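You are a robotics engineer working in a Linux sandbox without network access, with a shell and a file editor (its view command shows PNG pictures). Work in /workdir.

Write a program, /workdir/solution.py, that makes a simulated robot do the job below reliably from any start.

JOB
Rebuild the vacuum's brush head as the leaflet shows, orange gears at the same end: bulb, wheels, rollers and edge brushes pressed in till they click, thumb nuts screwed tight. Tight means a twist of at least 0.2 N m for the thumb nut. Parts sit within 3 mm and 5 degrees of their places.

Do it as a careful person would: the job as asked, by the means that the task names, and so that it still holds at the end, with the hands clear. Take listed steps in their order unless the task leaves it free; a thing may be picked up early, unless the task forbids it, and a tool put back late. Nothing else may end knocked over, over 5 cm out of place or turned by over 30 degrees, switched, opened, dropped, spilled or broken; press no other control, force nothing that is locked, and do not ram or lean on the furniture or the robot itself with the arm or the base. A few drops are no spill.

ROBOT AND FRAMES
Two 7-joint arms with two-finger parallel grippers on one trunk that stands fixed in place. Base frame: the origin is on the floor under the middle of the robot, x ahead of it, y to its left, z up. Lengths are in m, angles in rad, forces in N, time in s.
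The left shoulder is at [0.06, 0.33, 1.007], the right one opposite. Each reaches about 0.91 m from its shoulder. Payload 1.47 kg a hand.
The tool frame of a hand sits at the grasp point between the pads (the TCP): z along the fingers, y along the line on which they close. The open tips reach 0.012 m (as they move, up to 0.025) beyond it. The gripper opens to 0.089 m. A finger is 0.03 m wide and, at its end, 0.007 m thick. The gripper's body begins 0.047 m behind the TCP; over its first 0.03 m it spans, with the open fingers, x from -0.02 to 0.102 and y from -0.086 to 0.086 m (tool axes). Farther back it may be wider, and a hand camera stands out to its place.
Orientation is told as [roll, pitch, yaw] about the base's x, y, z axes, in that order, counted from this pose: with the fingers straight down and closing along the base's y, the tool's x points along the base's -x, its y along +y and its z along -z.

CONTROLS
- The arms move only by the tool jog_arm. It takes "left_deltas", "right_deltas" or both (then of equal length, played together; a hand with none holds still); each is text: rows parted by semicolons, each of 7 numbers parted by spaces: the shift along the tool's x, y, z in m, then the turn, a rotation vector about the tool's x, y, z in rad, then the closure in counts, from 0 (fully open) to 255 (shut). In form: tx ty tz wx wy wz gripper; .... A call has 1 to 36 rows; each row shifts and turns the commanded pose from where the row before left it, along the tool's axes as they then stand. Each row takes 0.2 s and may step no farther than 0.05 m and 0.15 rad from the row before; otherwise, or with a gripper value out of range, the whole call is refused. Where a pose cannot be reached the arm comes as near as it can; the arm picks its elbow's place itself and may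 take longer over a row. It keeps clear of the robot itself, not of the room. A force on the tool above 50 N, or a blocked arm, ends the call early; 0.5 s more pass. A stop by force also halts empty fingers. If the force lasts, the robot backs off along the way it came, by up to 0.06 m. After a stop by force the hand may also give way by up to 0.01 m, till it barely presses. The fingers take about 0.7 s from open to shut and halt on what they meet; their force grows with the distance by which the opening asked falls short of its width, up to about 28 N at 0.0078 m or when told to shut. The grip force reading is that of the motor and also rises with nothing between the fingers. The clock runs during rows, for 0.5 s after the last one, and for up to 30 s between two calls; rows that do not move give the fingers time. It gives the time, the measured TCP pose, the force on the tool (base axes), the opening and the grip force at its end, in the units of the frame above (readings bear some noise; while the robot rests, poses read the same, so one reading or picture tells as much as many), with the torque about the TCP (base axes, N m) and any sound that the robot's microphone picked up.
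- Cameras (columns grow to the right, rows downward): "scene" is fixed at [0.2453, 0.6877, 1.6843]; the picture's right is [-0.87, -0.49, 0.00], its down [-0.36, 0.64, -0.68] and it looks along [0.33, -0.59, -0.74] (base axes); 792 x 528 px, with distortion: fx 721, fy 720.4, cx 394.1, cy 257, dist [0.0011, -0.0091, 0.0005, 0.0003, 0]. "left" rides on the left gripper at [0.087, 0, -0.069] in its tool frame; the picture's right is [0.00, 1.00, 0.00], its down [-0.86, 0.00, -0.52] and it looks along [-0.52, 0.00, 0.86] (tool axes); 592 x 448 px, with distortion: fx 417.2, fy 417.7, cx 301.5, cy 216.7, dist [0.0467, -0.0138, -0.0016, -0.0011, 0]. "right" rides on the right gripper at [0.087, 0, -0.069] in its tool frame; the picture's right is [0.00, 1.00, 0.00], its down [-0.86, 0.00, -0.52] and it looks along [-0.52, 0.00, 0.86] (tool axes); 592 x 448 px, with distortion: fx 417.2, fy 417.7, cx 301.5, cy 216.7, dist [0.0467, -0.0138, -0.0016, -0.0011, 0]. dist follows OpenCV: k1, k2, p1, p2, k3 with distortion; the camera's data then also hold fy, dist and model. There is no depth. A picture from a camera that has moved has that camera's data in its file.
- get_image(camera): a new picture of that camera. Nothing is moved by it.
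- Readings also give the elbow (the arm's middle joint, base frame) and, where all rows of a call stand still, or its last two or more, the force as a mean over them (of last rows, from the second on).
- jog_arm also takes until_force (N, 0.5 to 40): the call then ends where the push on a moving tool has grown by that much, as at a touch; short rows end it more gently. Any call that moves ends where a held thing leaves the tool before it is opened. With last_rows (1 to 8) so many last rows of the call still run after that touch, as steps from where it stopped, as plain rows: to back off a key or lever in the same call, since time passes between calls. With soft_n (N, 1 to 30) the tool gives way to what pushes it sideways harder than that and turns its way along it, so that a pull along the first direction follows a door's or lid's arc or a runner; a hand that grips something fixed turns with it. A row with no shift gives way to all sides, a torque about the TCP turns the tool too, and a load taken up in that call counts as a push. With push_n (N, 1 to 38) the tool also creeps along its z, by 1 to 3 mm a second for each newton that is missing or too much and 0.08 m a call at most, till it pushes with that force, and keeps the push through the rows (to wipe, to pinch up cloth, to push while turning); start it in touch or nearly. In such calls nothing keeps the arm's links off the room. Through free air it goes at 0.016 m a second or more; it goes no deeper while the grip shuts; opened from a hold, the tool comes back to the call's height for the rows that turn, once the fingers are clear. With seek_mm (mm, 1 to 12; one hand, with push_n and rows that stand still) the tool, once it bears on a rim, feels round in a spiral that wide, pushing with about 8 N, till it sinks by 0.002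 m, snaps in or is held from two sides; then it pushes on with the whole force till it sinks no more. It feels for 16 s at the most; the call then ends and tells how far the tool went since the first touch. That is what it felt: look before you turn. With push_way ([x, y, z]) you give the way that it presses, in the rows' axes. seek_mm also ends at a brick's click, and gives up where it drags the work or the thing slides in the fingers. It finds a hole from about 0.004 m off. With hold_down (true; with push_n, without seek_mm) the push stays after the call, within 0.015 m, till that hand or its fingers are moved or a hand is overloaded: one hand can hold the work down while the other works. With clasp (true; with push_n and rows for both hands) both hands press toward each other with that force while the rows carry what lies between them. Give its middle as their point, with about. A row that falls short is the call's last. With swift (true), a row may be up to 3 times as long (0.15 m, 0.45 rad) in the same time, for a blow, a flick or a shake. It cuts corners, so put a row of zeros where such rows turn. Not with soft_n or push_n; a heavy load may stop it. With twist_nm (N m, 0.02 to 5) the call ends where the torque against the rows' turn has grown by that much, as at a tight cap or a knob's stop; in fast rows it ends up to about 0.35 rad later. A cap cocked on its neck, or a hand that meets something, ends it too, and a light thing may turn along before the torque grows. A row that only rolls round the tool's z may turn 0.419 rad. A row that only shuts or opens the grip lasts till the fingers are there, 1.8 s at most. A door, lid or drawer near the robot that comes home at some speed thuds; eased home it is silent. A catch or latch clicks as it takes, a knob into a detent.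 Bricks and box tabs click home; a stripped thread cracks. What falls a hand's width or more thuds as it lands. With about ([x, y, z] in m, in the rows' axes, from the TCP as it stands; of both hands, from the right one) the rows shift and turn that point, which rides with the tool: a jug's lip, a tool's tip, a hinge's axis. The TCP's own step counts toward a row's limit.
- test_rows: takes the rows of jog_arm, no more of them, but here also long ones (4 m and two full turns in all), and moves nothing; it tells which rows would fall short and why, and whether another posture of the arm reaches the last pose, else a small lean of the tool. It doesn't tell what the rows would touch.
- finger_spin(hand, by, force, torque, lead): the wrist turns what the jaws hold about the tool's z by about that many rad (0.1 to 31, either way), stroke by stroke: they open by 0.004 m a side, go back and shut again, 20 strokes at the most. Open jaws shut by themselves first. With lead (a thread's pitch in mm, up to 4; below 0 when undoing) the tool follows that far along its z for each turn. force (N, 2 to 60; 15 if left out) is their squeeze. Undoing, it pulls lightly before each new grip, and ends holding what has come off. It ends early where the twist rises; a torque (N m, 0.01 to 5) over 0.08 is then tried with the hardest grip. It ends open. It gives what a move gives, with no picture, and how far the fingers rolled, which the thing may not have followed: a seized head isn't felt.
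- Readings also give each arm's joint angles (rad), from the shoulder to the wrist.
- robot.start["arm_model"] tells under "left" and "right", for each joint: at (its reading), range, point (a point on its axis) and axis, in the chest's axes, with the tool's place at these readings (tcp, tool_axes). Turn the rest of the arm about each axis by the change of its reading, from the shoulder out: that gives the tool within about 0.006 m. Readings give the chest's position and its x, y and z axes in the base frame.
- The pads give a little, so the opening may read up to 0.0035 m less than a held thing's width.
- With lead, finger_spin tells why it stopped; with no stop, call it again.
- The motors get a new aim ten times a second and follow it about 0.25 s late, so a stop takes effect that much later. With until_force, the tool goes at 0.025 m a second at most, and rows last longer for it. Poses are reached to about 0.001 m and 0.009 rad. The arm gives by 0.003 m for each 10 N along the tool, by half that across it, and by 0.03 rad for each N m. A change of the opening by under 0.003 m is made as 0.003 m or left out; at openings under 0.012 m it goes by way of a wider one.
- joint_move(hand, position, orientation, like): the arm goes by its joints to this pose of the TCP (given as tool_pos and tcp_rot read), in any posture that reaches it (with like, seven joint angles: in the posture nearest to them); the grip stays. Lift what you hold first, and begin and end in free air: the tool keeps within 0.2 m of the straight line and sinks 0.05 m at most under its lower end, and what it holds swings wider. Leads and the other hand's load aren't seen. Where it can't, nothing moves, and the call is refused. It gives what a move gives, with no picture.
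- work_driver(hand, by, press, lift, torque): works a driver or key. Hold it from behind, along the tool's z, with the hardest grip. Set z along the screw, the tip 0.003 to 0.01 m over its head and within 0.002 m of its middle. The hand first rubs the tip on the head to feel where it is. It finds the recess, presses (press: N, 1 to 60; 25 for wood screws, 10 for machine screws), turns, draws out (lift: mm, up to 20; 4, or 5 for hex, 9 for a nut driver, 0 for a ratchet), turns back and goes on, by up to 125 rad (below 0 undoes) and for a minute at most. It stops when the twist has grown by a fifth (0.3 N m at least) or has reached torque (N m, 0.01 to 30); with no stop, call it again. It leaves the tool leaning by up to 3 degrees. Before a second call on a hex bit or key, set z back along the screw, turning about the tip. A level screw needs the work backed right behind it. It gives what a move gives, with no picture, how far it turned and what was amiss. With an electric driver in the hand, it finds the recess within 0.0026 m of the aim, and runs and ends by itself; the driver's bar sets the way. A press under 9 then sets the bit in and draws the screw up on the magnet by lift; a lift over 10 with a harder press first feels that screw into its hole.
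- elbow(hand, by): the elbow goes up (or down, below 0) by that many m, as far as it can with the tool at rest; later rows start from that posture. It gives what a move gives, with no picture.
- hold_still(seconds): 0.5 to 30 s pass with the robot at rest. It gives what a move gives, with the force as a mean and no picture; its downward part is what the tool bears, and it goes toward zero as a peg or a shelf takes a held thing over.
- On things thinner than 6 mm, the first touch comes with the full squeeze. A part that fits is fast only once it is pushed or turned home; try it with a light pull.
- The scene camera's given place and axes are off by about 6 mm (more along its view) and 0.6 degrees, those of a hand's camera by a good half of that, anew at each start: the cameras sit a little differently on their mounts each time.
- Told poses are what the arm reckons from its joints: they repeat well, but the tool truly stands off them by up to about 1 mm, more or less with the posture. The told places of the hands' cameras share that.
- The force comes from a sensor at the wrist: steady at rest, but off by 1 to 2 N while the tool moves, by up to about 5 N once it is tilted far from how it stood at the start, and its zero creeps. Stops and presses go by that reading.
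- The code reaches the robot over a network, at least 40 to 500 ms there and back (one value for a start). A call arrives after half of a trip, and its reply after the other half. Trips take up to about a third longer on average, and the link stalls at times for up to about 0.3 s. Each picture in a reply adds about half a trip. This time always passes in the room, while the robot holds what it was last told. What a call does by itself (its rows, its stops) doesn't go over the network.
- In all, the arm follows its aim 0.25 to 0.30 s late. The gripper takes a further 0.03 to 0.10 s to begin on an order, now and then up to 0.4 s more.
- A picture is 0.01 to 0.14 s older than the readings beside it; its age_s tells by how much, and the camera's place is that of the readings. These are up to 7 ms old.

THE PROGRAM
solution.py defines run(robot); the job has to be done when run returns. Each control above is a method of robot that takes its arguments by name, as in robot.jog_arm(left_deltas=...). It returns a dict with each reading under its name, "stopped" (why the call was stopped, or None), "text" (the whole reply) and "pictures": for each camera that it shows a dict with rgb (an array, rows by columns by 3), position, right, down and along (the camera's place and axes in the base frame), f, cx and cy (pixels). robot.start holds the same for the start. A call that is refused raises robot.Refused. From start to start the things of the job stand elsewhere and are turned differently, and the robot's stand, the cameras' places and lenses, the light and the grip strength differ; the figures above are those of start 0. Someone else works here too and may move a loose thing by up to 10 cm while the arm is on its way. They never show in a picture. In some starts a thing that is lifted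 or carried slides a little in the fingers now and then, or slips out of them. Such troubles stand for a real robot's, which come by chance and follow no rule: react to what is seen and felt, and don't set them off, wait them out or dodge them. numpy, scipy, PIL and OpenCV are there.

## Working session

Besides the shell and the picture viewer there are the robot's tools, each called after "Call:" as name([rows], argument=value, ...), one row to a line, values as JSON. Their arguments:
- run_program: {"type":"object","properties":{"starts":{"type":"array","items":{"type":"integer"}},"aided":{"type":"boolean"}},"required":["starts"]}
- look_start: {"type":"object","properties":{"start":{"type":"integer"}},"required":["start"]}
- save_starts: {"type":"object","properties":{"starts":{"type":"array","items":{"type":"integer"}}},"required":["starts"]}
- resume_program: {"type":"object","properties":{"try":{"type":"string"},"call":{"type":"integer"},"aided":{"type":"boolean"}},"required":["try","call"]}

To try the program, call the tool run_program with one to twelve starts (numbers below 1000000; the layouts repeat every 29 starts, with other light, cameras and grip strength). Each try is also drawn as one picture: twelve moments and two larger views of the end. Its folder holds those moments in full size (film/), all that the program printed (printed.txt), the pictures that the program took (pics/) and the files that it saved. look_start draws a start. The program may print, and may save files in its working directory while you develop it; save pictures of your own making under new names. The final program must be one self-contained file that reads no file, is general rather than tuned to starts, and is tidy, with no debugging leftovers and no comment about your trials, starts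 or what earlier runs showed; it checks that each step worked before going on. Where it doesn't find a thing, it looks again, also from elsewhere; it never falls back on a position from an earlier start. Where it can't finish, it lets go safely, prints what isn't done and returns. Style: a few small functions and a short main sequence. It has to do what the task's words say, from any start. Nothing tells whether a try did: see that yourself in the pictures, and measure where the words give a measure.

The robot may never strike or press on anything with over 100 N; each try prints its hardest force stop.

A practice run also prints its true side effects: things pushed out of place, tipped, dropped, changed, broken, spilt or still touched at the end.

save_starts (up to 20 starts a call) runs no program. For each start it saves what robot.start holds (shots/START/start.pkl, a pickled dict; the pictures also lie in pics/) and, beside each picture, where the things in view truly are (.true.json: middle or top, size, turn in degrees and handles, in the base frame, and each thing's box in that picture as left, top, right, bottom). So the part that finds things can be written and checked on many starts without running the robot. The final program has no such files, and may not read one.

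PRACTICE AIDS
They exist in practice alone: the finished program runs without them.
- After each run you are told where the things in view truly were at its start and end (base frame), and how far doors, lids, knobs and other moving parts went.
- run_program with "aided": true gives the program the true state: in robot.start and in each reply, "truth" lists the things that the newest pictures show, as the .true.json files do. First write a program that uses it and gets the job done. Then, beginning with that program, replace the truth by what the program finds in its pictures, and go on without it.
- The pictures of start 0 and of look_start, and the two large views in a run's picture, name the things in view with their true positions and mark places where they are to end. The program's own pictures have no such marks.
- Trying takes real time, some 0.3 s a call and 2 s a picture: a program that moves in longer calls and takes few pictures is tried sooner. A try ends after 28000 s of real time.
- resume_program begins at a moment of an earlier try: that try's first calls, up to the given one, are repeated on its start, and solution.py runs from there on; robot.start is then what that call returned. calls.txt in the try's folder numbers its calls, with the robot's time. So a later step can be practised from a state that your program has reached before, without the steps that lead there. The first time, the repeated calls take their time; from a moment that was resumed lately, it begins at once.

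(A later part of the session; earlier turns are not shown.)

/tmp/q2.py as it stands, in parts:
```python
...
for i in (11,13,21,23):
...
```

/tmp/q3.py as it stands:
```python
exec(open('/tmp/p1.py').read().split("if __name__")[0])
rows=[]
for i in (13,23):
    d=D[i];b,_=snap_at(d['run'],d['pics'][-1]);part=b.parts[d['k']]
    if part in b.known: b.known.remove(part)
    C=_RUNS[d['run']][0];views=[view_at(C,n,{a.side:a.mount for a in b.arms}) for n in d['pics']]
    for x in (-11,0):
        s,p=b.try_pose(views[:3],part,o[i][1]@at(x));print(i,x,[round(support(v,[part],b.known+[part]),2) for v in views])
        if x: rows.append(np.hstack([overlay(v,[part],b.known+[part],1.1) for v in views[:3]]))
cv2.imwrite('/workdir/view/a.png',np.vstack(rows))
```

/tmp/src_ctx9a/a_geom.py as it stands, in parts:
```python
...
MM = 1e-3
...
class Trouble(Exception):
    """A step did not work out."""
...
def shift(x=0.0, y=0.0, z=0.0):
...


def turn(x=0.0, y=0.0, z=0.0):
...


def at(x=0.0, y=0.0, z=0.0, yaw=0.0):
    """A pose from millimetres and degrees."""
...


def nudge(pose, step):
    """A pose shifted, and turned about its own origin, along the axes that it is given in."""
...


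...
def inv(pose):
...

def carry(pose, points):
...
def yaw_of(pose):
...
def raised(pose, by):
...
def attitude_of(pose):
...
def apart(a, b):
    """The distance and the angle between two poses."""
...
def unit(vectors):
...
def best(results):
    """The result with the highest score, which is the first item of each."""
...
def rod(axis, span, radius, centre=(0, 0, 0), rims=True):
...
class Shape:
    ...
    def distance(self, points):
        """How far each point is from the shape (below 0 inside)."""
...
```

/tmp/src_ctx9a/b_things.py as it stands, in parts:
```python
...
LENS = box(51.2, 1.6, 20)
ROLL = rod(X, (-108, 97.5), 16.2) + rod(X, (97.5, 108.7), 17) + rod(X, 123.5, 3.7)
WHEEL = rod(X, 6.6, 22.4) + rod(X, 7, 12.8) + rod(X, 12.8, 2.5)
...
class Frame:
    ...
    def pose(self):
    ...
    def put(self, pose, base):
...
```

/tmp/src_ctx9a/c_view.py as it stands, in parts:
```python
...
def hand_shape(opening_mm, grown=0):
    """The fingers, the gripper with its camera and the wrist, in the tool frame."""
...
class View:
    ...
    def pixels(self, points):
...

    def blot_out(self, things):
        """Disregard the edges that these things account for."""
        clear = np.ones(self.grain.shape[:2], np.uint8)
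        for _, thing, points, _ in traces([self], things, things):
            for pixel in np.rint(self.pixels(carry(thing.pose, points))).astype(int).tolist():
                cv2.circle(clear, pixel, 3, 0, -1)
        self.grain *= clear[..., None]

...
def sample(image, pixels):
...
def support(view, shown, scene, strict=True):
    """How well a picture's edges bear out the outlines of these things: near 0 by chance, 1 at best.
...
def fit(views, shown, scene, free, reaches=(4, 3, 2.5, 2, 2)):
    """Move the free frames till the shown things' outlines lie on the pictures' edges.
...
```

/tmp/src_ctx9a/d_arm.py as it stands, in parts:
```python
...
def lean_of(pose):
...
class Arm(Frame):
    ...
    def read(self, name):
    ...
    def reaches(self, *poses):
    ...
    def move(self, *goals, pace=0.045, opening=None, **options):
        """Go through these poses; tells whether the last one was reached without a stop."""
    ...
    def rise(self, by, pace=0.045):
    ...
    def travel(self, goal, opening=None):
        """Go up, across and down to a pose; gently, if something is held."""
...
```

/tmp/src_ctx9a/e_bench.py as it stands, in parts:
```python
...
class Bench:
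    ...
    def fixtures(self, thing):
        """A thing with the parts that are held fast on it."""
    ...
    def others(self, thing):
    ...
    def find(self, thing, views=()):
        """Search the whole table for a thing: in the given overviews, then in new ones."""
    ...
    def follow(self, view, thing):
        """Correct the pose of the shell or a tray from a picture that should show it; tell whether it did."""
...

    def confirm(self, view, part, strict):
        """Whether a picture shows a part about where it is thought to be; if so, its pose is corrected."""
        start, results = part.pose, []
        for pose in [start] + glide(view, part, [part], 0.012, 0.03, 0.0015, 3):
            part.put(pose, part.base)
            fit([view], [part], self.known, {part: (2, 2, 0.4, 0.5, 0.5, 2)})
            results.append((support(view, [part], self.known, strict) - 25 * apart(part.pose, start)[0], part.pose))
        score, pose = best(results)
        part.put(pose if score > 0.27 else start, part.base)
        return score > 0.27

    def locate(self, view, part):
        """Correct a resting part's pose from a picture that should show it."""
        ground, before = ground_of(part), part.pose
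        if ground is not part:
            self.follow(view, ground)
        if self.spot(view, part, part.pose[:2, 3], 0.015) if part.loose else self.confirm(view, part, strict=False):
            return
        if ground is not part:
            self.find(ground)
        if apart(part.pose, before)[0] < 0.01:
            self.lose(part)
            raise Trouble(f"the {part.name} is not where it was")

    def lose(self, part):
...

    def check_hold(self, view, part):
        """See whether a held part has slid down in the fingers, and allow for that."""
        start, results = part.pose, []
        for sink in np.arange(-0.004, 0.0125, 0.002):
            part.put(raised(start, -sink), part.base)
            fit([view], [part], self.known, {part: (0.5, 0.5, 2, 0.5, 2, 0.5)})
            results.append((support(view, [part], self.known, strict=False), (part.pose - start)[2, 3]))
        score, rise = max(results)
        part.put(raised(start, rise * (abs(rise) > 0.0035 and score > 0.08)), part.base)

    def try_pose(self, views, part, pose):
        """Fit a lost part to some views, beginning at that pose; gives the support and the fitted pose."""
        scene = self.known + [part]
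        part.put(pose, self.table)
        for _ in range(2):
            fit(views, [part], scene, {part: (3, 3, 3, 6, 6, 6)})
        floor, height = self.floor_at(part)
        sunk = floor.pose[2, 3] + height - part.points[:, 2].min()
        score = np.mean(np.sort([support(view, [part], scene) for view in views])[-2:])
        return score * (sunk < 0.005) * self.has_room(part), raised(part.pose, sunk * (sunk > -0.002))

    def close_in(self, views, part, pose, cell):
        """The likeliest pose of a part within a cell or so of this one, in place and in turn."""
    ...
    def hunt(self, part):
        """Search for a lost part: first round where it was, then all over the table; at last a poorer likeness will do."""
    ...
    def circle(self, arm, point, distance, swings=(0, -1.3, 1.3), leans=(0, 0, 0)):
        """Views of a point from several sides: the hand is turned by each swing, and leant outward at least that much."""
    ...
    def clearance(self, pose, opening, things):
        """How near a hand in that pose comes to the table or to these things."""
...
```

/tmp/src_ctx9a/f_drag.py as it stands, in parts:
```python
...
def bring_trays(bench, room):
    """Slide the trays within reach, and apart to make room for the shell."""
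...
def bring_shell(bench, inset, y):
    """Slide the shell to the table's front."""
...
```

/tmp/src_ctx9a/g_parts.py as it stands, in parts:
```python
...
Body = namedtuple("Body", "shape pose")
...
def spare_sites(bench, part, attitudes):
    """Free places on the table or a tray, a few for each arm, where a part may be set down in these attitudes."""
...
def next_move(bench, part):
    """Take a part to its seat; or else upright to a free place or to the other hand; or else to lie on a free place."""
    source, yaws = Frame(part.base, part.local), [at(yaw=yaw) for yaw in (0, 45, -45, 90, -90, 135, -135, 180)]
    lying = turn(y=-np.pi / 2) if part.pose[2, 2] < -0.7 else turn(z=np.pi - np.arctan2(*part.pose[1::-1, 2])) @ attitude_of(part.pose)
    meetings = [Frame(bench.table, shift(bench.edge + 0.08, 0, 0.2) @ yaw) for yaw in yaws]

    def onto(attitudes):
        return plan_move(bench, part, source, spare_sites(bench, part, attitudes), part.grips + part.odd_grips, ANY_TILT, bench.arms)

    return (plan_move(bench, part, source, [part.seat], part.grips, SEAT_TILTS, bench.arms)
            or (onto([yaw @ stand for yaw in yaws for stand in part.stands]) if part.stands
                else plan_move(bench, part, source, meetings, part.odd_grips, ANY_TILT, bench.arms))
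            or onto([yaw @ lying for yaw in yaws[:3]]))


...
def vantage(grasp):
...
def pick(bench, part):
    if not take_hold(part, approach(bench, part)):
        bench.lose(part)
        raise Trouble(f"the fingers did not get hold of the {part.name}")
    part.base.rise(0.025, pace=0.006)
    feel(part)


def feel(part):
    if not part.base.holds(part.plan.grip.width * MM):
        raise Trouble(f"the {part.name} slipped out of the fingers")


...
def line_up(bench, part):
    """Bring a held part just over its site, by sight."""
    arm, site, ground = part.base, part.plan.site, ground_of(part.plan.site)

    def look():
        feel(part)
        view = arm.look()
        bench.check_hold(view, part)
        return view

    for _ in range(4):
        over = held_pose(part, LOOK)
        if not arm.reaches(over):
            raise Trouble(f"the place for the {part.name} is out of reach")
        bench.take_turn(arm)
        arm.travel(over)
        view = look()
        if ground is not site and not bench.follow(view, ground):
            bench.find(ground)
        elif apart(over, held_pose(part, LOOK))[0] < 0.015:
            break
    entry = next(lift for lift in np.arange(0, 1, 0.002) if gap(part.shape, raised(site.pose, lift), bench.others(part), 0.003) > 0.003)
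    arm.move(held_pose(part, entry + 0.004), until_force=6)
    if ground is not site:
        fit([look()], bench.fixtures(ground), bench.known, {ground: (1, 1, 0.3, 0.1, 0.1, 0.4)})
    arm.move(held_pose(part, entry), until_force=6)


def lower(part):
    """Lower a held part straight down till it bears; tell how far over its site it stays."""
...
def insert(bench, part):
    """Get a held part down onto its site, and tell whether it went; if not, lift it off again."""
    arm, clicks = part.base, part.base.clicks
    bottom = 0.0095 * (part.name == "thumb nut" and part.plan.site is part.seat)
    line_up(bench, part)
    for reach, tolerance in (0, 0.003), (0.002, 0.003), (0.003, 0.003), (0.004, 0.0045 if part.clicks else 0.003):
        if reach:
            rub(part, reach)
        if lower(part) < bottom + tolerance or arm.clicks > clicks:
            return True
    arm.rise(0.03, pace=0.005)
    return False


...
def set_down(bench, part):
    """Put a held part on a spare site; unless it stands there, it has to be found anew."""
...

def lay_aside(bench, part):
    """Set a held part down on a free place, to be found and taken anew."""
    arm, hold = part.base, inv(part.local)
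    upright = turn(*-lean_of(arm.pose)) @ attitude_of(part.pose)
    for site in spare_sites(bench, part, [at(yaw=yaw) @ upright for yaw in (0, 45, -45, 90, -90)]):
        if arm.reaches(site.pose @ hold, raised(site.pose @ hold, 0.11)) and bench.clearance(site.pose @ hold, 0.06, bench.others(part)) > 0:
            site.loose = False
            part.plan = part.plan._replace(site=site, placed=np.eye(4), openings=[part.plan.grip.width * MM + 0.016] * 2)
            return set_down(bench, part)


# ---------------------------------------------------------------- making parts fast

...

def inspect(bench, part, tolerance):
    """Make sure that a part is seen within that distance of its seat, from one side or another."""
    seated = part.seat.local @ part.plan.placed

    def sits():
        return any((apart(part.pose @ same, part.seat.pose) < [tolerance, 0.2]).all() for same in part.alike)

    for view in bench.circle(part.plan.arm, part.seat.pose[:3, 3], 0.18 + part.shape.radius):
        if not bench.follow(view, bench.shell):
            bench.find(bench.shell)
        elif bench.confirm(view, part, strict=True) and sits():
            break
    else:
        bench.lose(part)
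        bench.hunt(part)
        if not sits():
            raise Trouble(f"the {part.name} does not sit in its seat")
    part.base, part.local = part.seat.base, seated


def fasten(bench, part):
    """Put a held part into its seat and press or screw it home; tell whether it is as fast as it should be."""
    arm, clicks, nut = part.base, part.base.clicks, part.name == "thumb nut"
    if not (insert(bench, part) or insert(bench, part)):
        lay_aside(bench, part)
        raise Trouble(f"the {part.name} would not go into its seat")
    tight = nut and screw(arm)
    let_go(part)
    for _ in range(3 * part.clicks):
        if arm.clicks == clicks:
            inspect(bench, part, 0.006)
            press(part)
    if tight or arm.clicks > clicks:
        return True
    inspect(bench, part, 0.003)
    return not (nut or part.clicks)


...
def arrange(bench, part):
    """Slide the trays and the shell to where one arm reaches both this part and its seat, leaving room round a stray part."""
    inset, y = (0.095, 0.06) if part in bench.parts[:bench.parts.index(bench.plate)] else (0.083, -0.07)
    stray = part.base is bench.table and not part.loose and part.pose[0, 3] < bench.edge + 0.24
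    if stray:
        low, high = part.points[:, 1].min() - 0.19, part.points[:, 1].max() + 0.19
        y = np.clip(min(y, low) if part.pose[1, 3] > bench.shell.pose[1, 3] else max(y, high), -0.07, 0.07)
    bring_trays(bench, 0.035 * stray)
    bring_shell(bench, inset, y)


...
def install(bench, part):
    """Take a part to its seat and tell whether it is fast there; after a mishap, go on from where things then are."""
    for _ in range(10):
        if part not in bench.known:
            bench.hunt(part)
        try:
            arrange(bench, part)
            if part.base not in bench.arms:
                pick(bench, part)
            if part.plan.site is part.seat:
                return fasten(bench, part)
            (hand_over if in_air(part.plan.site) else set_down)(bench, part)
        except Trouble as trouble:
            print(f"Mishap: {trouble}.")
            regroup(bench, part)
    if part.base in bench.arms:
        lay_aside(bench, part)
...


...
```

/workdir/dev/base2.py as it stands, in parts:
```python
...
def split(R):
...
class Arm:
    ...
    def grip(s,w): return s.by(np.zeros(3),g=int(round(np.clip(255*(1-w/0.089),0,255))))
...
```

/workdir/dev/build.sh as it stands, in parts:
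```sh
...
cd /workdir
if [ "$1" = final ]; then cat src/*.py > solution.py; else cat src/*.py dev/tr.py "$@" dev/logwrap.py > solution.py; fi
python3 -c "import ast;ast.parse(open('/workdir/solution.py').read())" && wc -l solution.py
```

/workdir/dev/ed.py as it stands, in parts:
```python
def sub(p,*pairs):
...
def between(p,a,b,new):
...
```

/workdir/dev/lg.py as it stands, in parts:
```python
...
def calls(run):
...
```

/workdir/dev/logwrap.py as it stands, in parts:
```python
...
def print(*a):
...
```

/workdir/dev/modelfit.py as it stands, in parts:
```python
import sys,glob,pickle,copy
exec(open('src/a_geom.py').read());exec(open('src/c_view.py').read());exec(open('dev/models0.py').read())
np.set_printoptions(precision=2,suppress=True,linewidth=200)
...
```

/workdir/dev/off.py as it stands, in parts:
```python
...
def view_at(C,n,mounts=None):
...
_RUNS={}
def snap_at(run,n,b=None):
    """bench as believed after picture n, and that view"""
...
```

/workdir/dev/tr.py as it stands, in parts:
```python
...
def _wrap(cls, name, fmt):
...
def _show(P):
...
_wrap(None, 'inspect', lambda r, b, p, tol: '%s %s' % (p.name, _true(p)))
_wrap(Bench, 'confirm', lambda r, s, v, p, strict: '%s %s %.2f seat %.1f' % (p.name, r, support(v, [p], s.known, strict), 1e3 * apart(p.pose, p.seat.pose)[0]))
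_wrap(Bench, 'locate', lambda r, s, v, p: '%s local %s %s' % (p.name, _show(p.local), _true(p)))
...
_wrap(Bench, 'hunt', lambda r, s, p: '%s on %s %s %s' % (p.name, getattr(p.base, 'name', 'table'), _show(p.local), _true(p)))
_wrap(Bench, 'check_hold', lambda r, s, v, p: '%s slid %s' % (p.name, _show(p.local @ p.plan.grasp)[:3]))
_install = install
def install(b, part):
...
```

View /workdir/view/a.png

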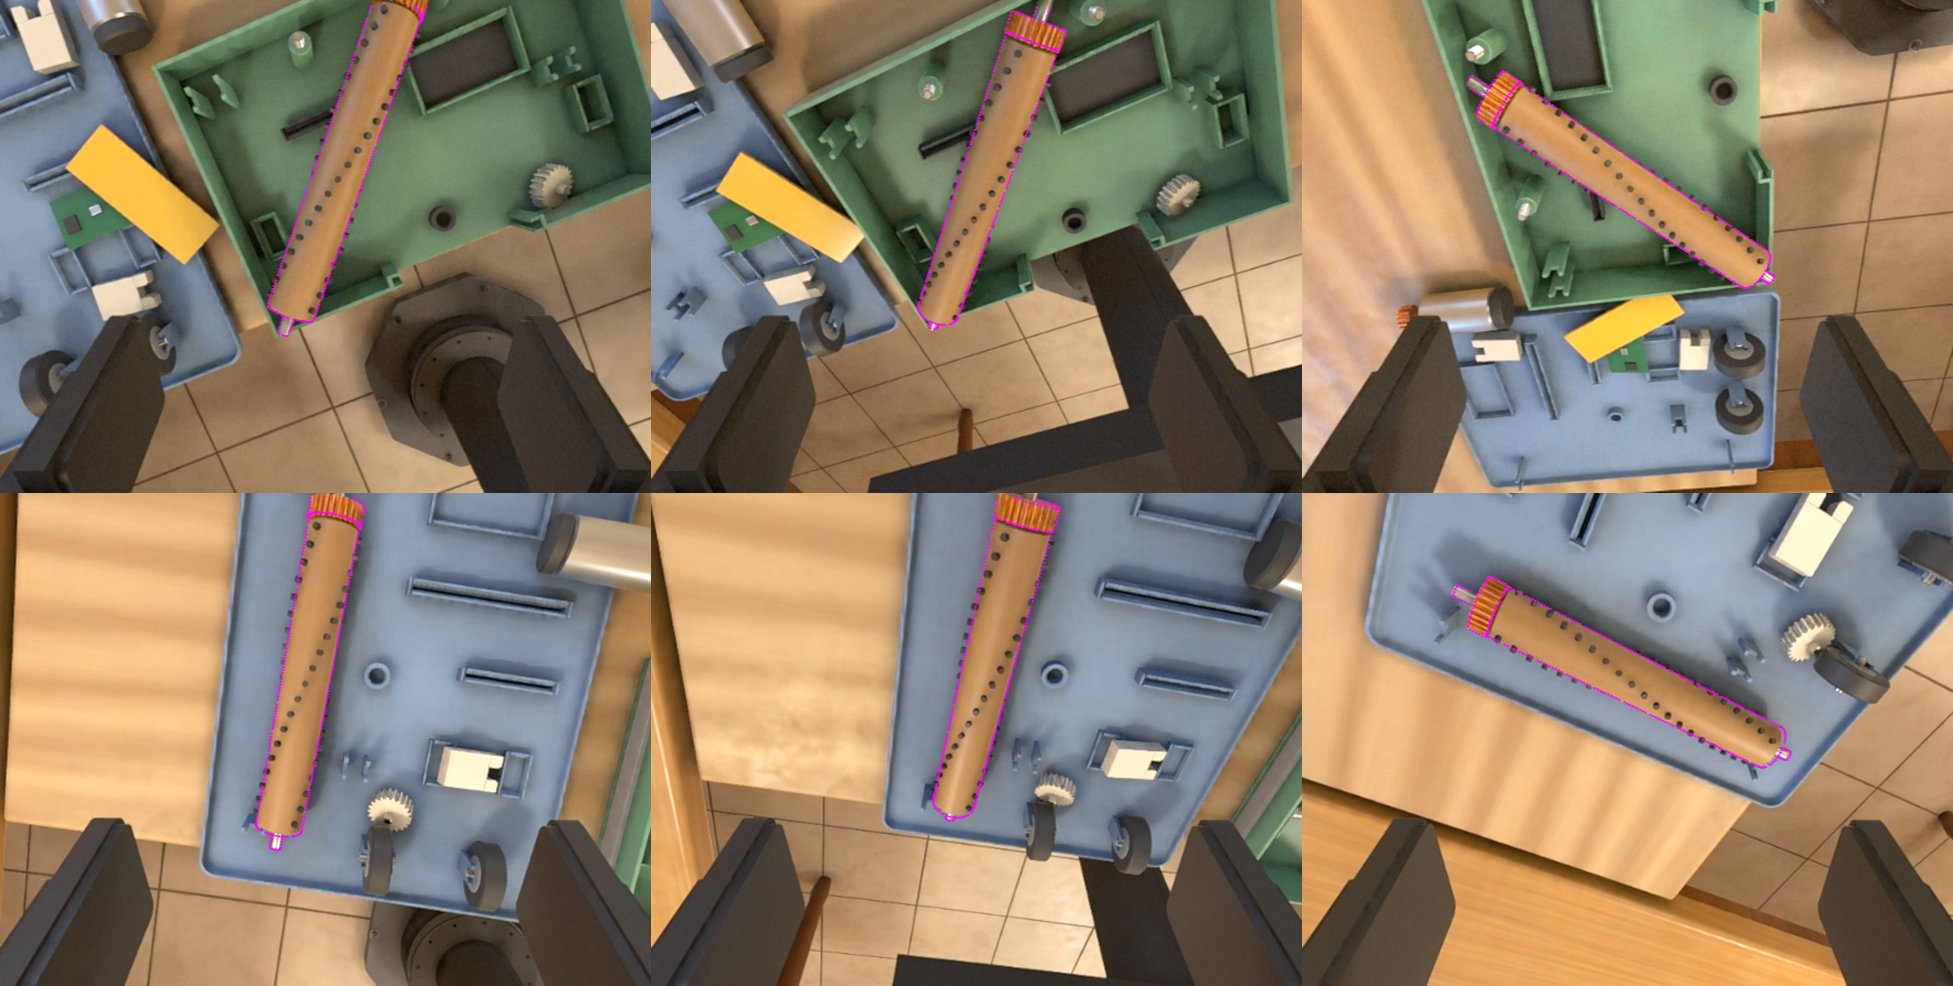

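```bash
cd /workdir; cat > /tmp/e9.py <<'E'
exec(open('/workdir/dev/ed.py').read())
sub('src/b_things.py',
("ROLL = rod(X, (-108, 97.5), 16.2) + rod(X, (97.5, 108.7), 17) + rod(X, 123.5, 3.7)","ROLL = rod(X, (-108, 108.7), 16.3) + rod(X, 123.5, 3.7)"))
sub('src/c_view.py',
('''    def blot_out(self, things):''','''    def shows_gear(self, roll):
        """How orange the picture is where the brush roll's gear should be (0 to 1)."""
        eye = (inv(roll.pose) @ self.camera)[:3, 3]
        points = [np.array([x * MM, 0, 0]) + 0.017 * unit(eye * [0, 1, 1]) for x in (101, 103, 105)]
        red, blue = sample(self.hues, self.pixels(carry(roll.pose, points))[None])[0].mean(0)
        return np.clip((red - blue - 1) / 0.4, 0, 1)

    def blot_out(self, things):'''))
between('src/e_bench.py','    def check_hold(','    def try_pose(','''    def refit_held(self, views, part):
        """Correct the pose of a held part, which may have slid or swung between the fingers."""
        start, results = part.local, []
        for x, z, swing in itertools.product((0, -1, 1), repeat=3):
            part.local = nudge(start, np.array([0.004 * x, 0, 0.004 * z, 0, 0.1 * swing, 0]))
            fit(views, [part], [part], {part: (3, 0.3, 3, 0.5, 4, 0.5)}, (6, 4, 3, 2, 2))
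            results.append((np.mean([support(view, [part], [part]) for view in views]) - apart(part.local, start) @ [15, 0.5], part.local))
        part.local = best(results)[1]

''')
sub('src/e_bench.py',
('''        return score * (sunk < 0.005)''','''        if part.name == "brush roll":
            score *= 0.6 + 0.6 * max(view.shows_gear(part) for view in views)
        return score * (sunk < 0.005)'''))
E
python3 /tmp/e9.py; sed -i 's/\[round(support(v,\[part\],b.known+\[part\]),2) for v in views\]/s/' /tmp/q3.py; sed -i '/hue/d;/P=o\[i\]/d' /tmp/q2.py;  OMP_NUM_THREADS=1 python3 /tmp/q2.py; for r in 201 202 203 204; do grep -n -A1 "joint [LR]" runs/021_start$r/trace.txt | grep -v "^--" | tail -n +5 | cut -c1-130; done
```

```text
11 motor [0.744, 0.216, 0.768] 0.0 4
   0 ['0.11 [723. 216.]', '0.15 [726. 216.]', '0.42 [734. 216.]', '-0.00 [740. 215.]', '0.12 [744. 215.]']
   180 ['-0.03 [722. 216.]', '-0.04 [727. 216.]', '0.15 [733. 216.]', '0.16 [739. 216.]', '0.16 [744. 215.]']
13 brush roll [0.575, 0.11, 0.788] -42.0 4
   0 ['0.51 [575. 111.]', '0.16 [578. 108.]', '0.08 [582. 104.]', '0.06 [588. 100.]', '0.10 [590.  97.]']
   180 ['0.25 [576. 110.]', '0.24 [577. 109.]', '0.07 [583. 104.]', '0.06 [588.  99.]', '0.10 [591.  97.]']
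21 motor [0.725, 0.246, 0.778] -95.0 4
   0 ['0.08 [727. 268.]', '0.15 [726. 263.]', '0.39 [726. 256.]', '0.15 [726. 252.]', '0.09 [725. 246.]']
   180 ['-0.04 [727. 268.]', '0.02 [726. 261.]', '0.16 [726. 257.]', '0.20 [725. 250.]', '0.17 [725. 245.]']
23 brush roll [0.623, 0.431, 0.772] -2.0 4
   0 ['0.76 [623. 431.]', '0.57 [625. 431.]', '0.12 [633. 431.]', '0.09 [639. 430.]', '0.09 [643. 430.]']
   180 ['0.37 [623. 431.]', '0.29 [626. 431.]', '0.13 [633. 431.]', '0.09 [639. 430.]', '0.09 [644. 430.]']
50-  #24 t78 jog_a L  [673.6, -88.2, 170.1] [-16.9, -2.2, 50.1] F [0.2, -0.1, 0.0] T [0.01, 0.01, 0.01] w88.9 f0   
288:  #171 t671 joint L  [420.1, 420.3, 230.1] [0.2, 0.2, 179.9] F [0.0, -0.6, -0.5] T [0.09, -0.05, 0.01] w75.9 f0   
289-  #172 t673 jog_a R  [659.0, 102.5, 116.1] [0.2, 20.1, -90.5] F [1.0, 0.0, -0.9] T [0.03, 0.13, 0.05] w6.0 f27   
318:  #185 t701 joint R  [419.6, -420.0, 229.7] [0.1, 0.2, 180.0] F [0.7, 0.2, -0.6] T [-0.04, 0.1, -0.01] w88.9 f0   
319-  #186 t705 jog_a L  [570.9, 383.9, 118.9] [0.1, 0.2, 88.9] F [0.0, -0.5, -0.3] T [0.08, -0.04, 0.01] w60.1 f0   
50-  #24 t77 jog_a L  [705.3, 57.7, 173.5] [-0.1, -0.2, 61.5] F [0.1, 0.0, 0.1] T [0.0, 0.0, 0.0] w88.9 f0   
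107:  #45 t142 joint L  [419.8, 419.3, 229.4] [0.1, -0.1, 180.0] F [0.1, 0.3, 0.0] T [-0.05, 0.01, 0.0] w60.1 f0   
108-  #46 t145 jog_a R  [625.0, -435.1, 140.5] [0.1, 0.1, -179.0] F [-0.1, 0.4, -0.1] T [-0.07, -0.02, 0.0] w60.1 f0   
250:  #141 t406 joint L  [610.9, 14.6, 184.8] [0.8, -79.9, -41.1] F [1.5, 1.1, -2.4] T [-0.2, -0.19, -0.36] w10.1 f28   
251-  #142 t409 jog_a R  [624.1, -12.1, 299.3] [-0.4, 9.7, -100.4] F [0.1, -0.1, -0.4] T [-0.01, 0.01, 0.0] w59.0 f0   
264:  #150 t420 joint L  [611.0, 14.3, 184.3] [0.8, -79.9, -41.1] F [1.2, 0.8, -2.3] T [-0.19, -0.19, -0.3] w10.1 f28   
265-  #151 t424 jog_a R  [604.7, -42.6, 288.4] [-4.8, -11.8, -88.4] F [0.7, 0.0, -0.4] T [-0.03, 0.13, -0.03] w60.5 f0   [('right 
272:  #154 t431 joint L  [611.0, 14.4, 183.9] [0.8, -79.9, -40.6] F [1.2, 0.9, -2.4] T [-0.2, -0.21, -0.31] w10.1 f28   
273-  #155 t435 jog_a R  [604.4, -43.4, 288.3] [-5.0, -11.7, -87.9] F [0.4, -0.2, 0.0] T [0.03, 0.07, -0.02] w60.5 f0   [('right h
280:  #158 t442 joint L  [611.1, 14.2, 185.1] [0.7, -80.0, -40.6] F [1.0, 1.0, -2.1] T [-0.17, -0.18, -0.3] w10.1 f28   
281-  #159 t445 jog_a R  [603.0, -42.7, 287.1] [-5.2, -12.0, -88.3] F [0.0, -0.2, -0.3] T [0.02, 0.0, -0.01] w60.5 f0   [('right h
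288:  #162 t452 joint L  [610.5, 14.1, 185.0] [0.6, -79.9, -40.5] F [1.4, 0.9, -2.3] T [-0.2, -0.19, -0.33] w10.1 f28   
289-  #163 t456 jog_a R  [604.8, -45.1, 290.7] [-4.7, -11.9, -88.8] F [0.2, -0.2, 0.3] T [0.03, 0.03, -0.01] w60.5 f0   [('right h
296:  #166 t462 joint L  [611.5, 13.7, 185.9] [0.7, -79.9, -40.6] F [1.2, 0.9, -2.1] T [-0.17, -0.17, -0.32] w10.1 f28   
297-  #167 t466 jog_a R  [603.8, -43.8, 288.9] [-5.0, -12.0, -88.3] F [0.6, -0.7, 0.5] T [0.09, 0.07, -0.02] w60.5 f0   [('right h
304:  #170 t472 joint L  [611.1, 13.7, 185.3] [0.6, -79.9, -40.5] F [1.3, 1.0, -2.3] T [-0.19, -0.19, -0.33] w10.1 f28   
305-  #171 t476 jog_a R  [602.7, -42.8, 289.2] [-5.0, -12.2, -88.2] F [0.4, -0.5, -0.5] T [0.04, 0.08, -0.02] w60.5 f0   [('right 
502:  #299 t811 joint R  [419.7, -419.4, 230.2] [-0.1, 0.2, -179.9] F [-0.2, -0.1, 0.0] T [-0.01, -0.04, 0.0] w42.5 f0   
503-  #300 t813 jog_a L  [614.9, 147.6, 165.0] [0.2, -0.1, -179.5] F [-0.3, 0.0, -0.8] T [0.0, -0.06, 0.0] w60.1 f0   
50-  #24 t73 jog_a L  [672.0, -53.5, 174.2] [-5.5, -0.8, 52.1] F [0.1, -0.1, -0.7] T [-0.02, 0.03, 0.01] w88.8 f0   
243:  #127 t478 joint R  [608.3, -23.4, 199.7] [-90.1, 0.1, -170.2] F [-0.9, -0.2, 0.2] T [-0.05, -0.02, -0.14] w21.2 f28   
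244-  #128 t481 jog_a L  [561.0, 0.2, 300.8] [-0.1, 0.0, 179.6] F [0.2, -0.4, 0.1] T [0.06, 0.04, 0.0] w60.0 f0 q3 0.50  
256:  #136 t491 joint R  [419.7, -420.3, 230.1] [0.0, 0.2, 179.8] F [-0.4, -0.2, 0.0] T [0.02, -0.07, 0.0] w36.8 f0   
257-  #137 t495 jog_a L  [568.1, -71.3, 160.4] [0.0, 0.0, 89.4] F [0.4, -0.2, 0.8] T [0.02, 0.05, 0.0] w3.9 f25 q3 0.72  
50-  #24 t74 jog_a L  [664.1, 75.7, 175.9] [0.2, 0.1, 61.4] F [0.1, -0.3, 0.5] T [0.03, 0.02, -0.01] w88.8 f0   
107:  #45 t138 joint L  [419.6, 419.8, 230.1] [-0.2, 0.3, 179.9] F [0.4, -0.3, 0.5] T [0.04, 0.05, -0.01] w60.1 f0   
108-  #46 t140 jog_a R  [588.5, -388.3, 140.7] [0.1, -0.2, -176.1] F [0.0, 0.3, 0.3] T [-0.05, -0.01, 0.0] w60.1 f0   
206:  #118 t291 joint L  [522.5, 23.1, 200.5] [89.9, 0.0, 179.9] F [-0.7, 0.1, -2.0] T [-0.27, 0.17, 0.12] w39.9 f28   
207-  #119 t294 jog_a R  [564.0, 0.3, 302.7] [0.0, -0.3, -179.9] F [0.1, 0.5, -0.1] T [-0.08, 0.01, 0.0] w60.1 f0 q3 0.52  
219:  #128 t309 joint R  [599.8, -420.7, 229.2] [0.0, 0.1, -180.0] F [0.3, 0.2, -0.1] T [-0.05, 0.03, -0.01] w2.7 f25   
220-  #129 t312 jog_a L  [550.7, 162.0, 165.0] [-0.2, 0.2, -179.7] F [0.3, -0.5, 0.5] T [0.06, 0.07, 0.0] w60.1 f0   
234:  #140 t327 joint L  [419.8, 419.6, 230.0] [0.1, 0.1, 180.0] F [0.4, -0.4, 0.5] T [0.06, 0.07, -0.01] w60.1 f0   
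235-  #141 t331 jog_a R  [486.8, 60.8, 126.8] [0.3, 0.2, -90.3] F [0.1, 0.2, -0.1] T [-0.04, 0.0, 0.0] w2.7 f26 q3 0.43  
```

```bash
cd /workdir; grep -n -B6 "^  #171 " runs/021_start201/trace.txt | cut -c1-100; grep "pic" runs/021_start201/trace.txt | awk '{print $1,$3}' | tr '\n' ' ' | cut -c600-1200; cat > /tmp/q4.py <<'E'
exec(open('/workdir/dev/off.py').read())
rng=np.random.default_rng(0)
for run,n,k in [('021_start201',int(sys.argv[1]),0),('021_start202',143,1),('021_start203',129,15),('021_start204',120,6)]:
    b,v=snap_at(run,n);C=_RUNS[run][0];v2=view_at(C,n+1,{a.side:a.mount for a in b.arms});part=b.parts[k]
    T=[t for t in v2.truth+v.truth if part.name.split()[-1] in t['name']][0];L=part.local
    def err(): return np.round((np.array(T['centre'])-part.pose[:3,3])*1e3,1),'tilt %.0f yaw %.0f'%(np.degrees(np.arccos(abs(part.pose[2,2]))),np.degrees(yaw_of(part.pose)))
    print(run,part.name,part.base.side,'true yaw',T['yaw'],'tilt',T['tilt'],'before',*err())
    for j in range(5):
        part.local=nudge(L,rng.normal(size=6)*[.004,0,.004,0,.08,0]*(j>0));e0=err();t0=time.time()
        b.refit_held([v,v2],part);print('    ',*e0,'->',*err(),[round(float(support(w,[part],[part])),2) for w in (v,v2)],'%.1fs'%(time.time()-t0))
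E
```

```text
282-  #168 t665 jog_a R  [613.6, -4.7, 215.9] [0.6, 20.1, -90.0] F [-0.1, 0.1, -0.5] T [0.0, 0.07, 0
283-  #169 t666 jog_a L  [594.3, 0.2, 195.4] [-0.3, -80.2, 0.3] F [0.3, -0.5, 0.0] T [0.04, -0.11, 0
284-  #170 t668 jog_a L  [535.2, 0.1, 205.9] [-0.3, -80.2, 0.2] F [0.2, -0.9, -0.1] T [0.06, -0.11, 
285-    slide drive tray [634.8, 360.4, -1.2, -0.1, -0.1, -91.0]
286-    slide sole tray [677.9, -427.3, 0.7, 0.1, -0.0, -88.3]
287-    slide shell [627.9, 59.4, -1.5, 0.1, -0.0, -90.6]
288:  #171 t671 joint L  [420.1, 420.3, 230.1] [0.2, 0.2, 179.9] F [0.0, -0.6, -0.5] T [0.09, -0.05,
t #207 left #209 left #215 left #217 left #223 left 
```

```bash
cd /workdir; grep "#16[0-9] pic" runs/021_start201/trace.txt; OMP_NUM_THREADS=1 timeout 570 python3 /tmp/q4.py $(grep "#16[0-9] pic" runs/021_start201/trace.txt | head -1 | awk '{print substr($1,2)}')
```

```text
  #164 pic left  real 2061
  #165 pic right  real 2063
021_start201 circuit board left true yaw -90.0 tilt 1 before [-2.3 -1.1 -0.7] tilt 0 yaw -90
     [-2.3 -1.1 -0.7] tilt 0 yaw -90 -> [-2.4 -1.4 -0.8] tilt 1 yaw -90 [0.45, -0.04] 0.7s
     [ 1.4 -1.1  4. ] tilt 3 yaw -90 -> [-3.2 -1.4 -0.1] tilt 4 yaw -90 [0.38, 0.0] 0.6s
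     [  1.   -1.1 -10.7] tilt 3 yaw -90 -> [ -2.9  -1.3 -10.1] tilt 3 yaw -90 [0.03, 0.08] 0.6s
     [-1.5 -1.1  0.9] tilt 3 yaw -90 -> [-5.9 -1.2 -2.6] tilt 4 yaw -90 [0.45, -0.0] 0.6s
     [ 1.2 -1.1  2.4] tilt 2 yaw -90 -> [-2.9 -1.4 -0.5] tilt 1 yaw -90 [0.48, -0.1] 0.6s
021_start202 bulb left true yaw 15.0 tilt 5 before [ 0.  -1.1 -0.1] tilt 0 yaw -40
     [ 0.  -1.1 -0.1] tilt 0 yaw -40 -> [ 0.3 -1.2  0.4] tilt 7 yaw -40 [-0.02, 0.64] 0.4s
     [-2.7  1.2 -2.1] tilt 6 yaw -40 -> [ 0.4 -1.2  0.8] tilt 7 yaw -40 [0.04, 0.62] 0.3s
     [-0.1 -1.   5.4] tilt 7 yaw -40 -> [ 0.2 -1.2  2.3] tilt 1 yaw -40 [0.1, 0.54] 0.3s
     [-0.1 -1.   7.3] tilt 0 yaw -40 -> [ 0.2 -1.1  3.4] tilt 2 yaw -40 [0.14, 0.44] 0.4s
     [-1.9  0.6 -4.9] tilt 5 yaw -40 -> [ 1. -2. -2.] tilt 1 yaw -40 [-0.04, 0.66] 0.3s
021_start203 squeegee right true yaw -1.0 tilt 179 before [ 0.8 -1.5  0.3] tilt 0 yaw 180
     [ 0.8 -1.5  0.3] tilt 0 yaw 180 -> [ 1.6 -0.8  0.4] tilt 0 yaw 180 [0.67, 0.1] 0.5s
     [-5.  -5.   0.3] tilt 0 yaw 180 -> [-0.9 -3.6  0.2] tilt 0 yaw 175 [0.53, 0.17] 0.5s
     [-1.9 -9.3  0.3] tilt 0 yaw -177 -> [-1.7 -4.8  0.3] tilt 0 yaw -176 [0.23, 0.24] 0.5s
     [ 0.7 -2.2  0.3] tilt 0 yaw -178 -> [ 4.2 -1.6  0.3] tilt 0 yaw -179 [0.71, 0.08] 0.5s
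     [ 6.2 -2.9  0.4] tilt 0 yaw -177 -> [ 5.9 -2.3  0.4] tilt 0 yaw -178 [0.72, 0.14] 0.5s
021_start204 lens left true yaw 180.0 tilt 0 before [ 0.  -1.1  0.5] tilt 0 yaw 180
     [ 0.  -1.1  0.5] tilt 0 yaw 180 -> [-0.2 -0.7  0.3] tilt 0 yaw -180 [0.6, 0.26] 0.5s
     [-0.6 -6.5  0.5] tilt 0 yaw -178 -> [ 0.2 -2.3  0.5] tilt 0 yaw -178 [0.55, 0.15] 0.4s
     [0.7 2.4 0.5] tilt 0 yaw 177 -> [0.5 2.2 0.4] tilt 0 yaw 177 [0.71, 0.11] 0.5s
     [ 9.  -3.4  0.5] tilt 0 yaw 180 -> [5.7 0.3 0.3] tilt 0 yaw -175 [0.67, 0.01] 0.5s
     [-2.7  4.6  0.6] tilt 0 yaw -176 -> [-0.8  0.7  0.1] tilt 0 yaw 178 [0.76, 0.23] 0.5s
```

```bash
cd /workdir; cat > /tmp/e9.py <<'E'
exec(open('/workdir/dev/ed.py').read())
between('src/e_bench.py','    def refit_held(','    def try_pose(','')
sub('src/e_bench.py',
('''    def confirm(self, view, part, strict):''','''    def confirm(self, view, part):'''),
('''support(view, [part], self.known, strict) - 25''','''support(view, [part], self.known, strict=False) - 25'''),
('''self.confirm(view, part, strict=False)''','''self.confirm(view, part)'''))
G='src/g_parts.py'
sub(G,
('shift(bench.edge + 0.08, 0, 0.2) @ yaw','shift(bench.edge + 0.05, 0, 0.19) @ yaw'),
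('''    feel(part)
    second.arm.travel(vantage(part.pose @ second.grasp), opening=0.06)
    views = [giver.look(), second.arm.look()]
    feel(part)
    part.put(bench.close_in(views, part, bench.close_in(views, part, part.pose, 0.006), 0.003), giver)
    fit(views, [part], [part, Body(hand_shape(round(first.grip.width)), giver.pose)], {part: (2, 2, 2, 3, 3, 3)})
''','''    second.arm.travel(vantage(part.pose @ second.grasp), opening=second.openings[0])
    giver.move()
    feel(part)
'''),
('''
    def look():
        feel(part)
        view = arm.look()
        bench.check_hold(view, part)
        return view

''',''),
('''        view = look()
        if ground is not site and not bench.follow(view, ground):''','''        feel(part)
        if ground is not site and not bench.follow(arm.look(), ground):'''),
('''fit([look()], bench''','''fit([arm.look()], bench'''),
('''    bottom = 0.0095 * (part.name == "thumb nut" and part.plan.site is part.seat)
''','''    bottom = 0.0055 * (part.name == "thumb nut")
'''),
('''(0.004, 0.0045 if part.clicks else 0.003)''','''(0.004, 0.0045 if part.clicks or bottom else 0.003)'''),
('"""Get a held part down onto its site, and','"""Get a held part down into its seat, and'),
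('''    for _ in range(10):
        if part not in bench.known:''','''    for _ in range(14):
        if part not in bench.known:'''),
('''    if not (insert(bench, part) or insert(bench, part)):
        lay_aside(bench, part)
        raise Trouble(f"the {part.name} would not go into its seat")
''','''    if not insert(bench, part):
        gauge(bench, part)
        if not insert(bench, part):
            lay_aside(bench, part)
            raise Trouble(f"the {part.name} would not go into its seat")
'''),
('''    bring_trays(bench, 0.035 * stray)
    bring_shell(bench, inset, y)
''','''    before = [thing.pose for thing in (bench.shell, *bench.trays)]
    bring_trays(bench, 0.035 * stray)
    bring_shell(bench, inset, y)
    slid = any(apart(thing.pose, pose)[0] > 0.005 for thing, pose in zip((bench.shell, *bench.trays), before))
    if slid and part.plan and part.base not in bench.arms:       # out of its holder, it may have toppled or rolled
        bench.lose(part)
        bench.hunt(part)
'''))
between(G,'def lay_aside(','# ---------------------------------------------------------------- making','''def divert(bench, part):
    """Make a free place the site of a held part; tell whether there is one."""
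    arm, hold = part.base, inv(part.local)
    upright = turn(*-lean_of(arm.pose)) @ attitude_of(part.pose)
    for site in spare_sites(bench, part, [at(yaw=yaw) @ upright for yaw in (0, 45, -45, 90, -90)]):
        if arm.reaches(site.pose @ hold, raised(site.pose @ hold, 0.11)) and bench.clearance(site.pose @ hold, 0.06, bench.others(part)) > 0:
            site.loose = False
            part.plan = part.plan._replace(site=site, placed=np.eye(4), openings=[part.plan.grip.width * MM + 0.016] * 2)
            return True
    return False


def lay_aside(bench, part):
    """Set a held part down on a free place, to be found and taken anew."""
    if divert(bench, part):
        set_down(bench, part)


def gauge(bench, part):
    """Touch a free place with a held part, to learn how far it has slid down in the fingers."""
    plan = part.plan
    if divert(bench, part):
        line_up(bench, part)
        part.put(raised(part.pose, -lower(part)), plan.arm)
        plan.arm.rise(0.02, pace=0.01)
        part.plan = plan


''')
between(G,'def inspect(','def fasten(','''def seat_views(bench, part):
    """Views of a part's seat from several sides, with the shell's pose corrected by them."""
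    shell = bench.shell
    for _ in range(3):
        expected = shell.pose
        views = list(bench.circle(part.plan.arm, part.seat.pose[:3, 3], 0.17 + part.shape.radius))
        if not (views and bench.follow(views[-1], shell)):
            bench.find(shell)
        elif apart(shell.pose, expected)[0] < 0.015:
            fit(views, bench.fixtures(shell), bench.known, {shell: (1, 1, 0.3, 0.1, 0.1, 0.4)})
            return views
    raise Trouble("the shell is never where it was last seen")


def inspect(bench, part, tolerance):
    """Make sure that no point of a part stands out of its seated place by more than that."""
    views, seated = seat_views(bench, part), part.seat.local @ part.plan.placed
    pose = part.seat.base.pose @ seated

    def sits():
        return part.shape.distance(carry(inv(part.seat.pose), part.points)).max() < tolerance

    bench.lose(part)
    if bench.try_pose(views, part, pose)[0] < 0.3 or not sits():
        bench.hunt(part)
        bench.known.remove(part)
    bench.known.append(part)
    if not sits():
        raise Trouble(f"the {part.name} does not sit in its seat")
    part.base, part.local = part.seat.base, seated


''')
sub('dev/tr.py',
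('''lambda r, s, v, p, strict: '%s %s %.2f seat %.1f' % (p.name, r, support(v, [p], s.known, strict),''','''lambda r, s, v, p: '%s %s %.2f seat %.1f' % (p.name, r, support(v, [p], s.known, False),'''),
('''_wrap(Bench, 'check_hold', lambda r, s, v, p: '%s slid %s' % (p.name, _show(p.local @ p.plan.grasp)[:3]))
''','''_wrap(None, 'gauge', lambda r, b, p: '%s slid %s' % (p.name, _show(p.local @ p.plan.grasp)[:3]))
'''))
E
python3 /tmp/e9.py; grep -n "def inspect" -A22 src/g_parts.py
```

```text
365:def inspect(bench, part, tolerance):
366-    """Make sure that no point of a part stands out of its seated place by more than that."""
367-    views, seated = seat_views(bench, part), part.seat.local @ part.plan.placed
368-    pose = part.seat.base.pose @ seated
369-
370-    def sits():
371-        return part.shape.distance(carry(inv(part.seat.pose), part.points)).max() < tolerance
372-
373-    bench.lose(part)
374-    if bench.try_pose(views, part, pose)[0] < 0.3 or not sits():
375-        bench.hunt(part)
376-        bench.known.remove(part)
377-    bench.known.append(part)
378-    if not sits():
379-        raise Trouble(f"the {part.name} does not sit in its seat")
380-    part.base, part.local = part.seat.base, seated
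381-
382-
383-def fasten(bench, part):
384-    """Put a held part into its seat and press or screw it home; tell whether it is as fast as it should be."""
385-    arm, clicks, nut = part.base, part.base.clicks, part.name == "thumb nut"
386-    if not insert(bench, part):
387-        gauge(bench, part)
```

```bash
cd /workdir; for r in 014_start0 015_start0 016_start0 017_start0 017_start1 017_start3 017_start10 013_start0 013_start2 018_start101 018_start103 018_start104; do python3 - $r <<'E'
exec(open('/workdir/dev/off.py').read())
C=calls(f'/workdir/runs/{sys.argv[1]}/log.pkl');out=[]
for n,c in enumerate(C):
    T={t['name']:t for t in (c[2].get('truth') or [])} if c[0]=='get_image' else {}
    r=[t for k,t in T.items() if 'board' in k];s=[t for k,t in T.items() if 'shell' in k]
    if r and s and r[0]['centre'][2]<0.79 and np.linalg.norm((np.array(r[0]['centre'])-s[0]['centre'])[:2])<0.07:
        k=(np.round((np.array(r[0]['centre'])-s[0]['centre'])*1e3).tolist(),r[0]['tilt'])
        if not out or out[-1][1][1]!=k[1]: out.append((n,k))
print(sys.argv[1],out[:6])
E
done
```

```text
014_start0 [(1, ([30.0, 51.0, -7.0], 0)), (7, ([29.0, 50.0, -6.0], 1)), (9, ([29.0, 50.0, -7.0], 0)), (11, ([30.0, 50.0, -7.0], 3))]
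015_start0 []
016_start0 [(38, ([28.0, 52.0, -7.0], 0))]
017_start0 []
017_start1 []
017_start3 []
017_start10 []
013_start0 [(79, ([29.0, 51.0, 9.0], 1)), (89, ([-3.0, 53.0, -23.0], 90))]
013_start2 [(89, ([29.0, 51.0, -7.0], 0))]
018_start101 []
018_start103 []
018_start104 []
```

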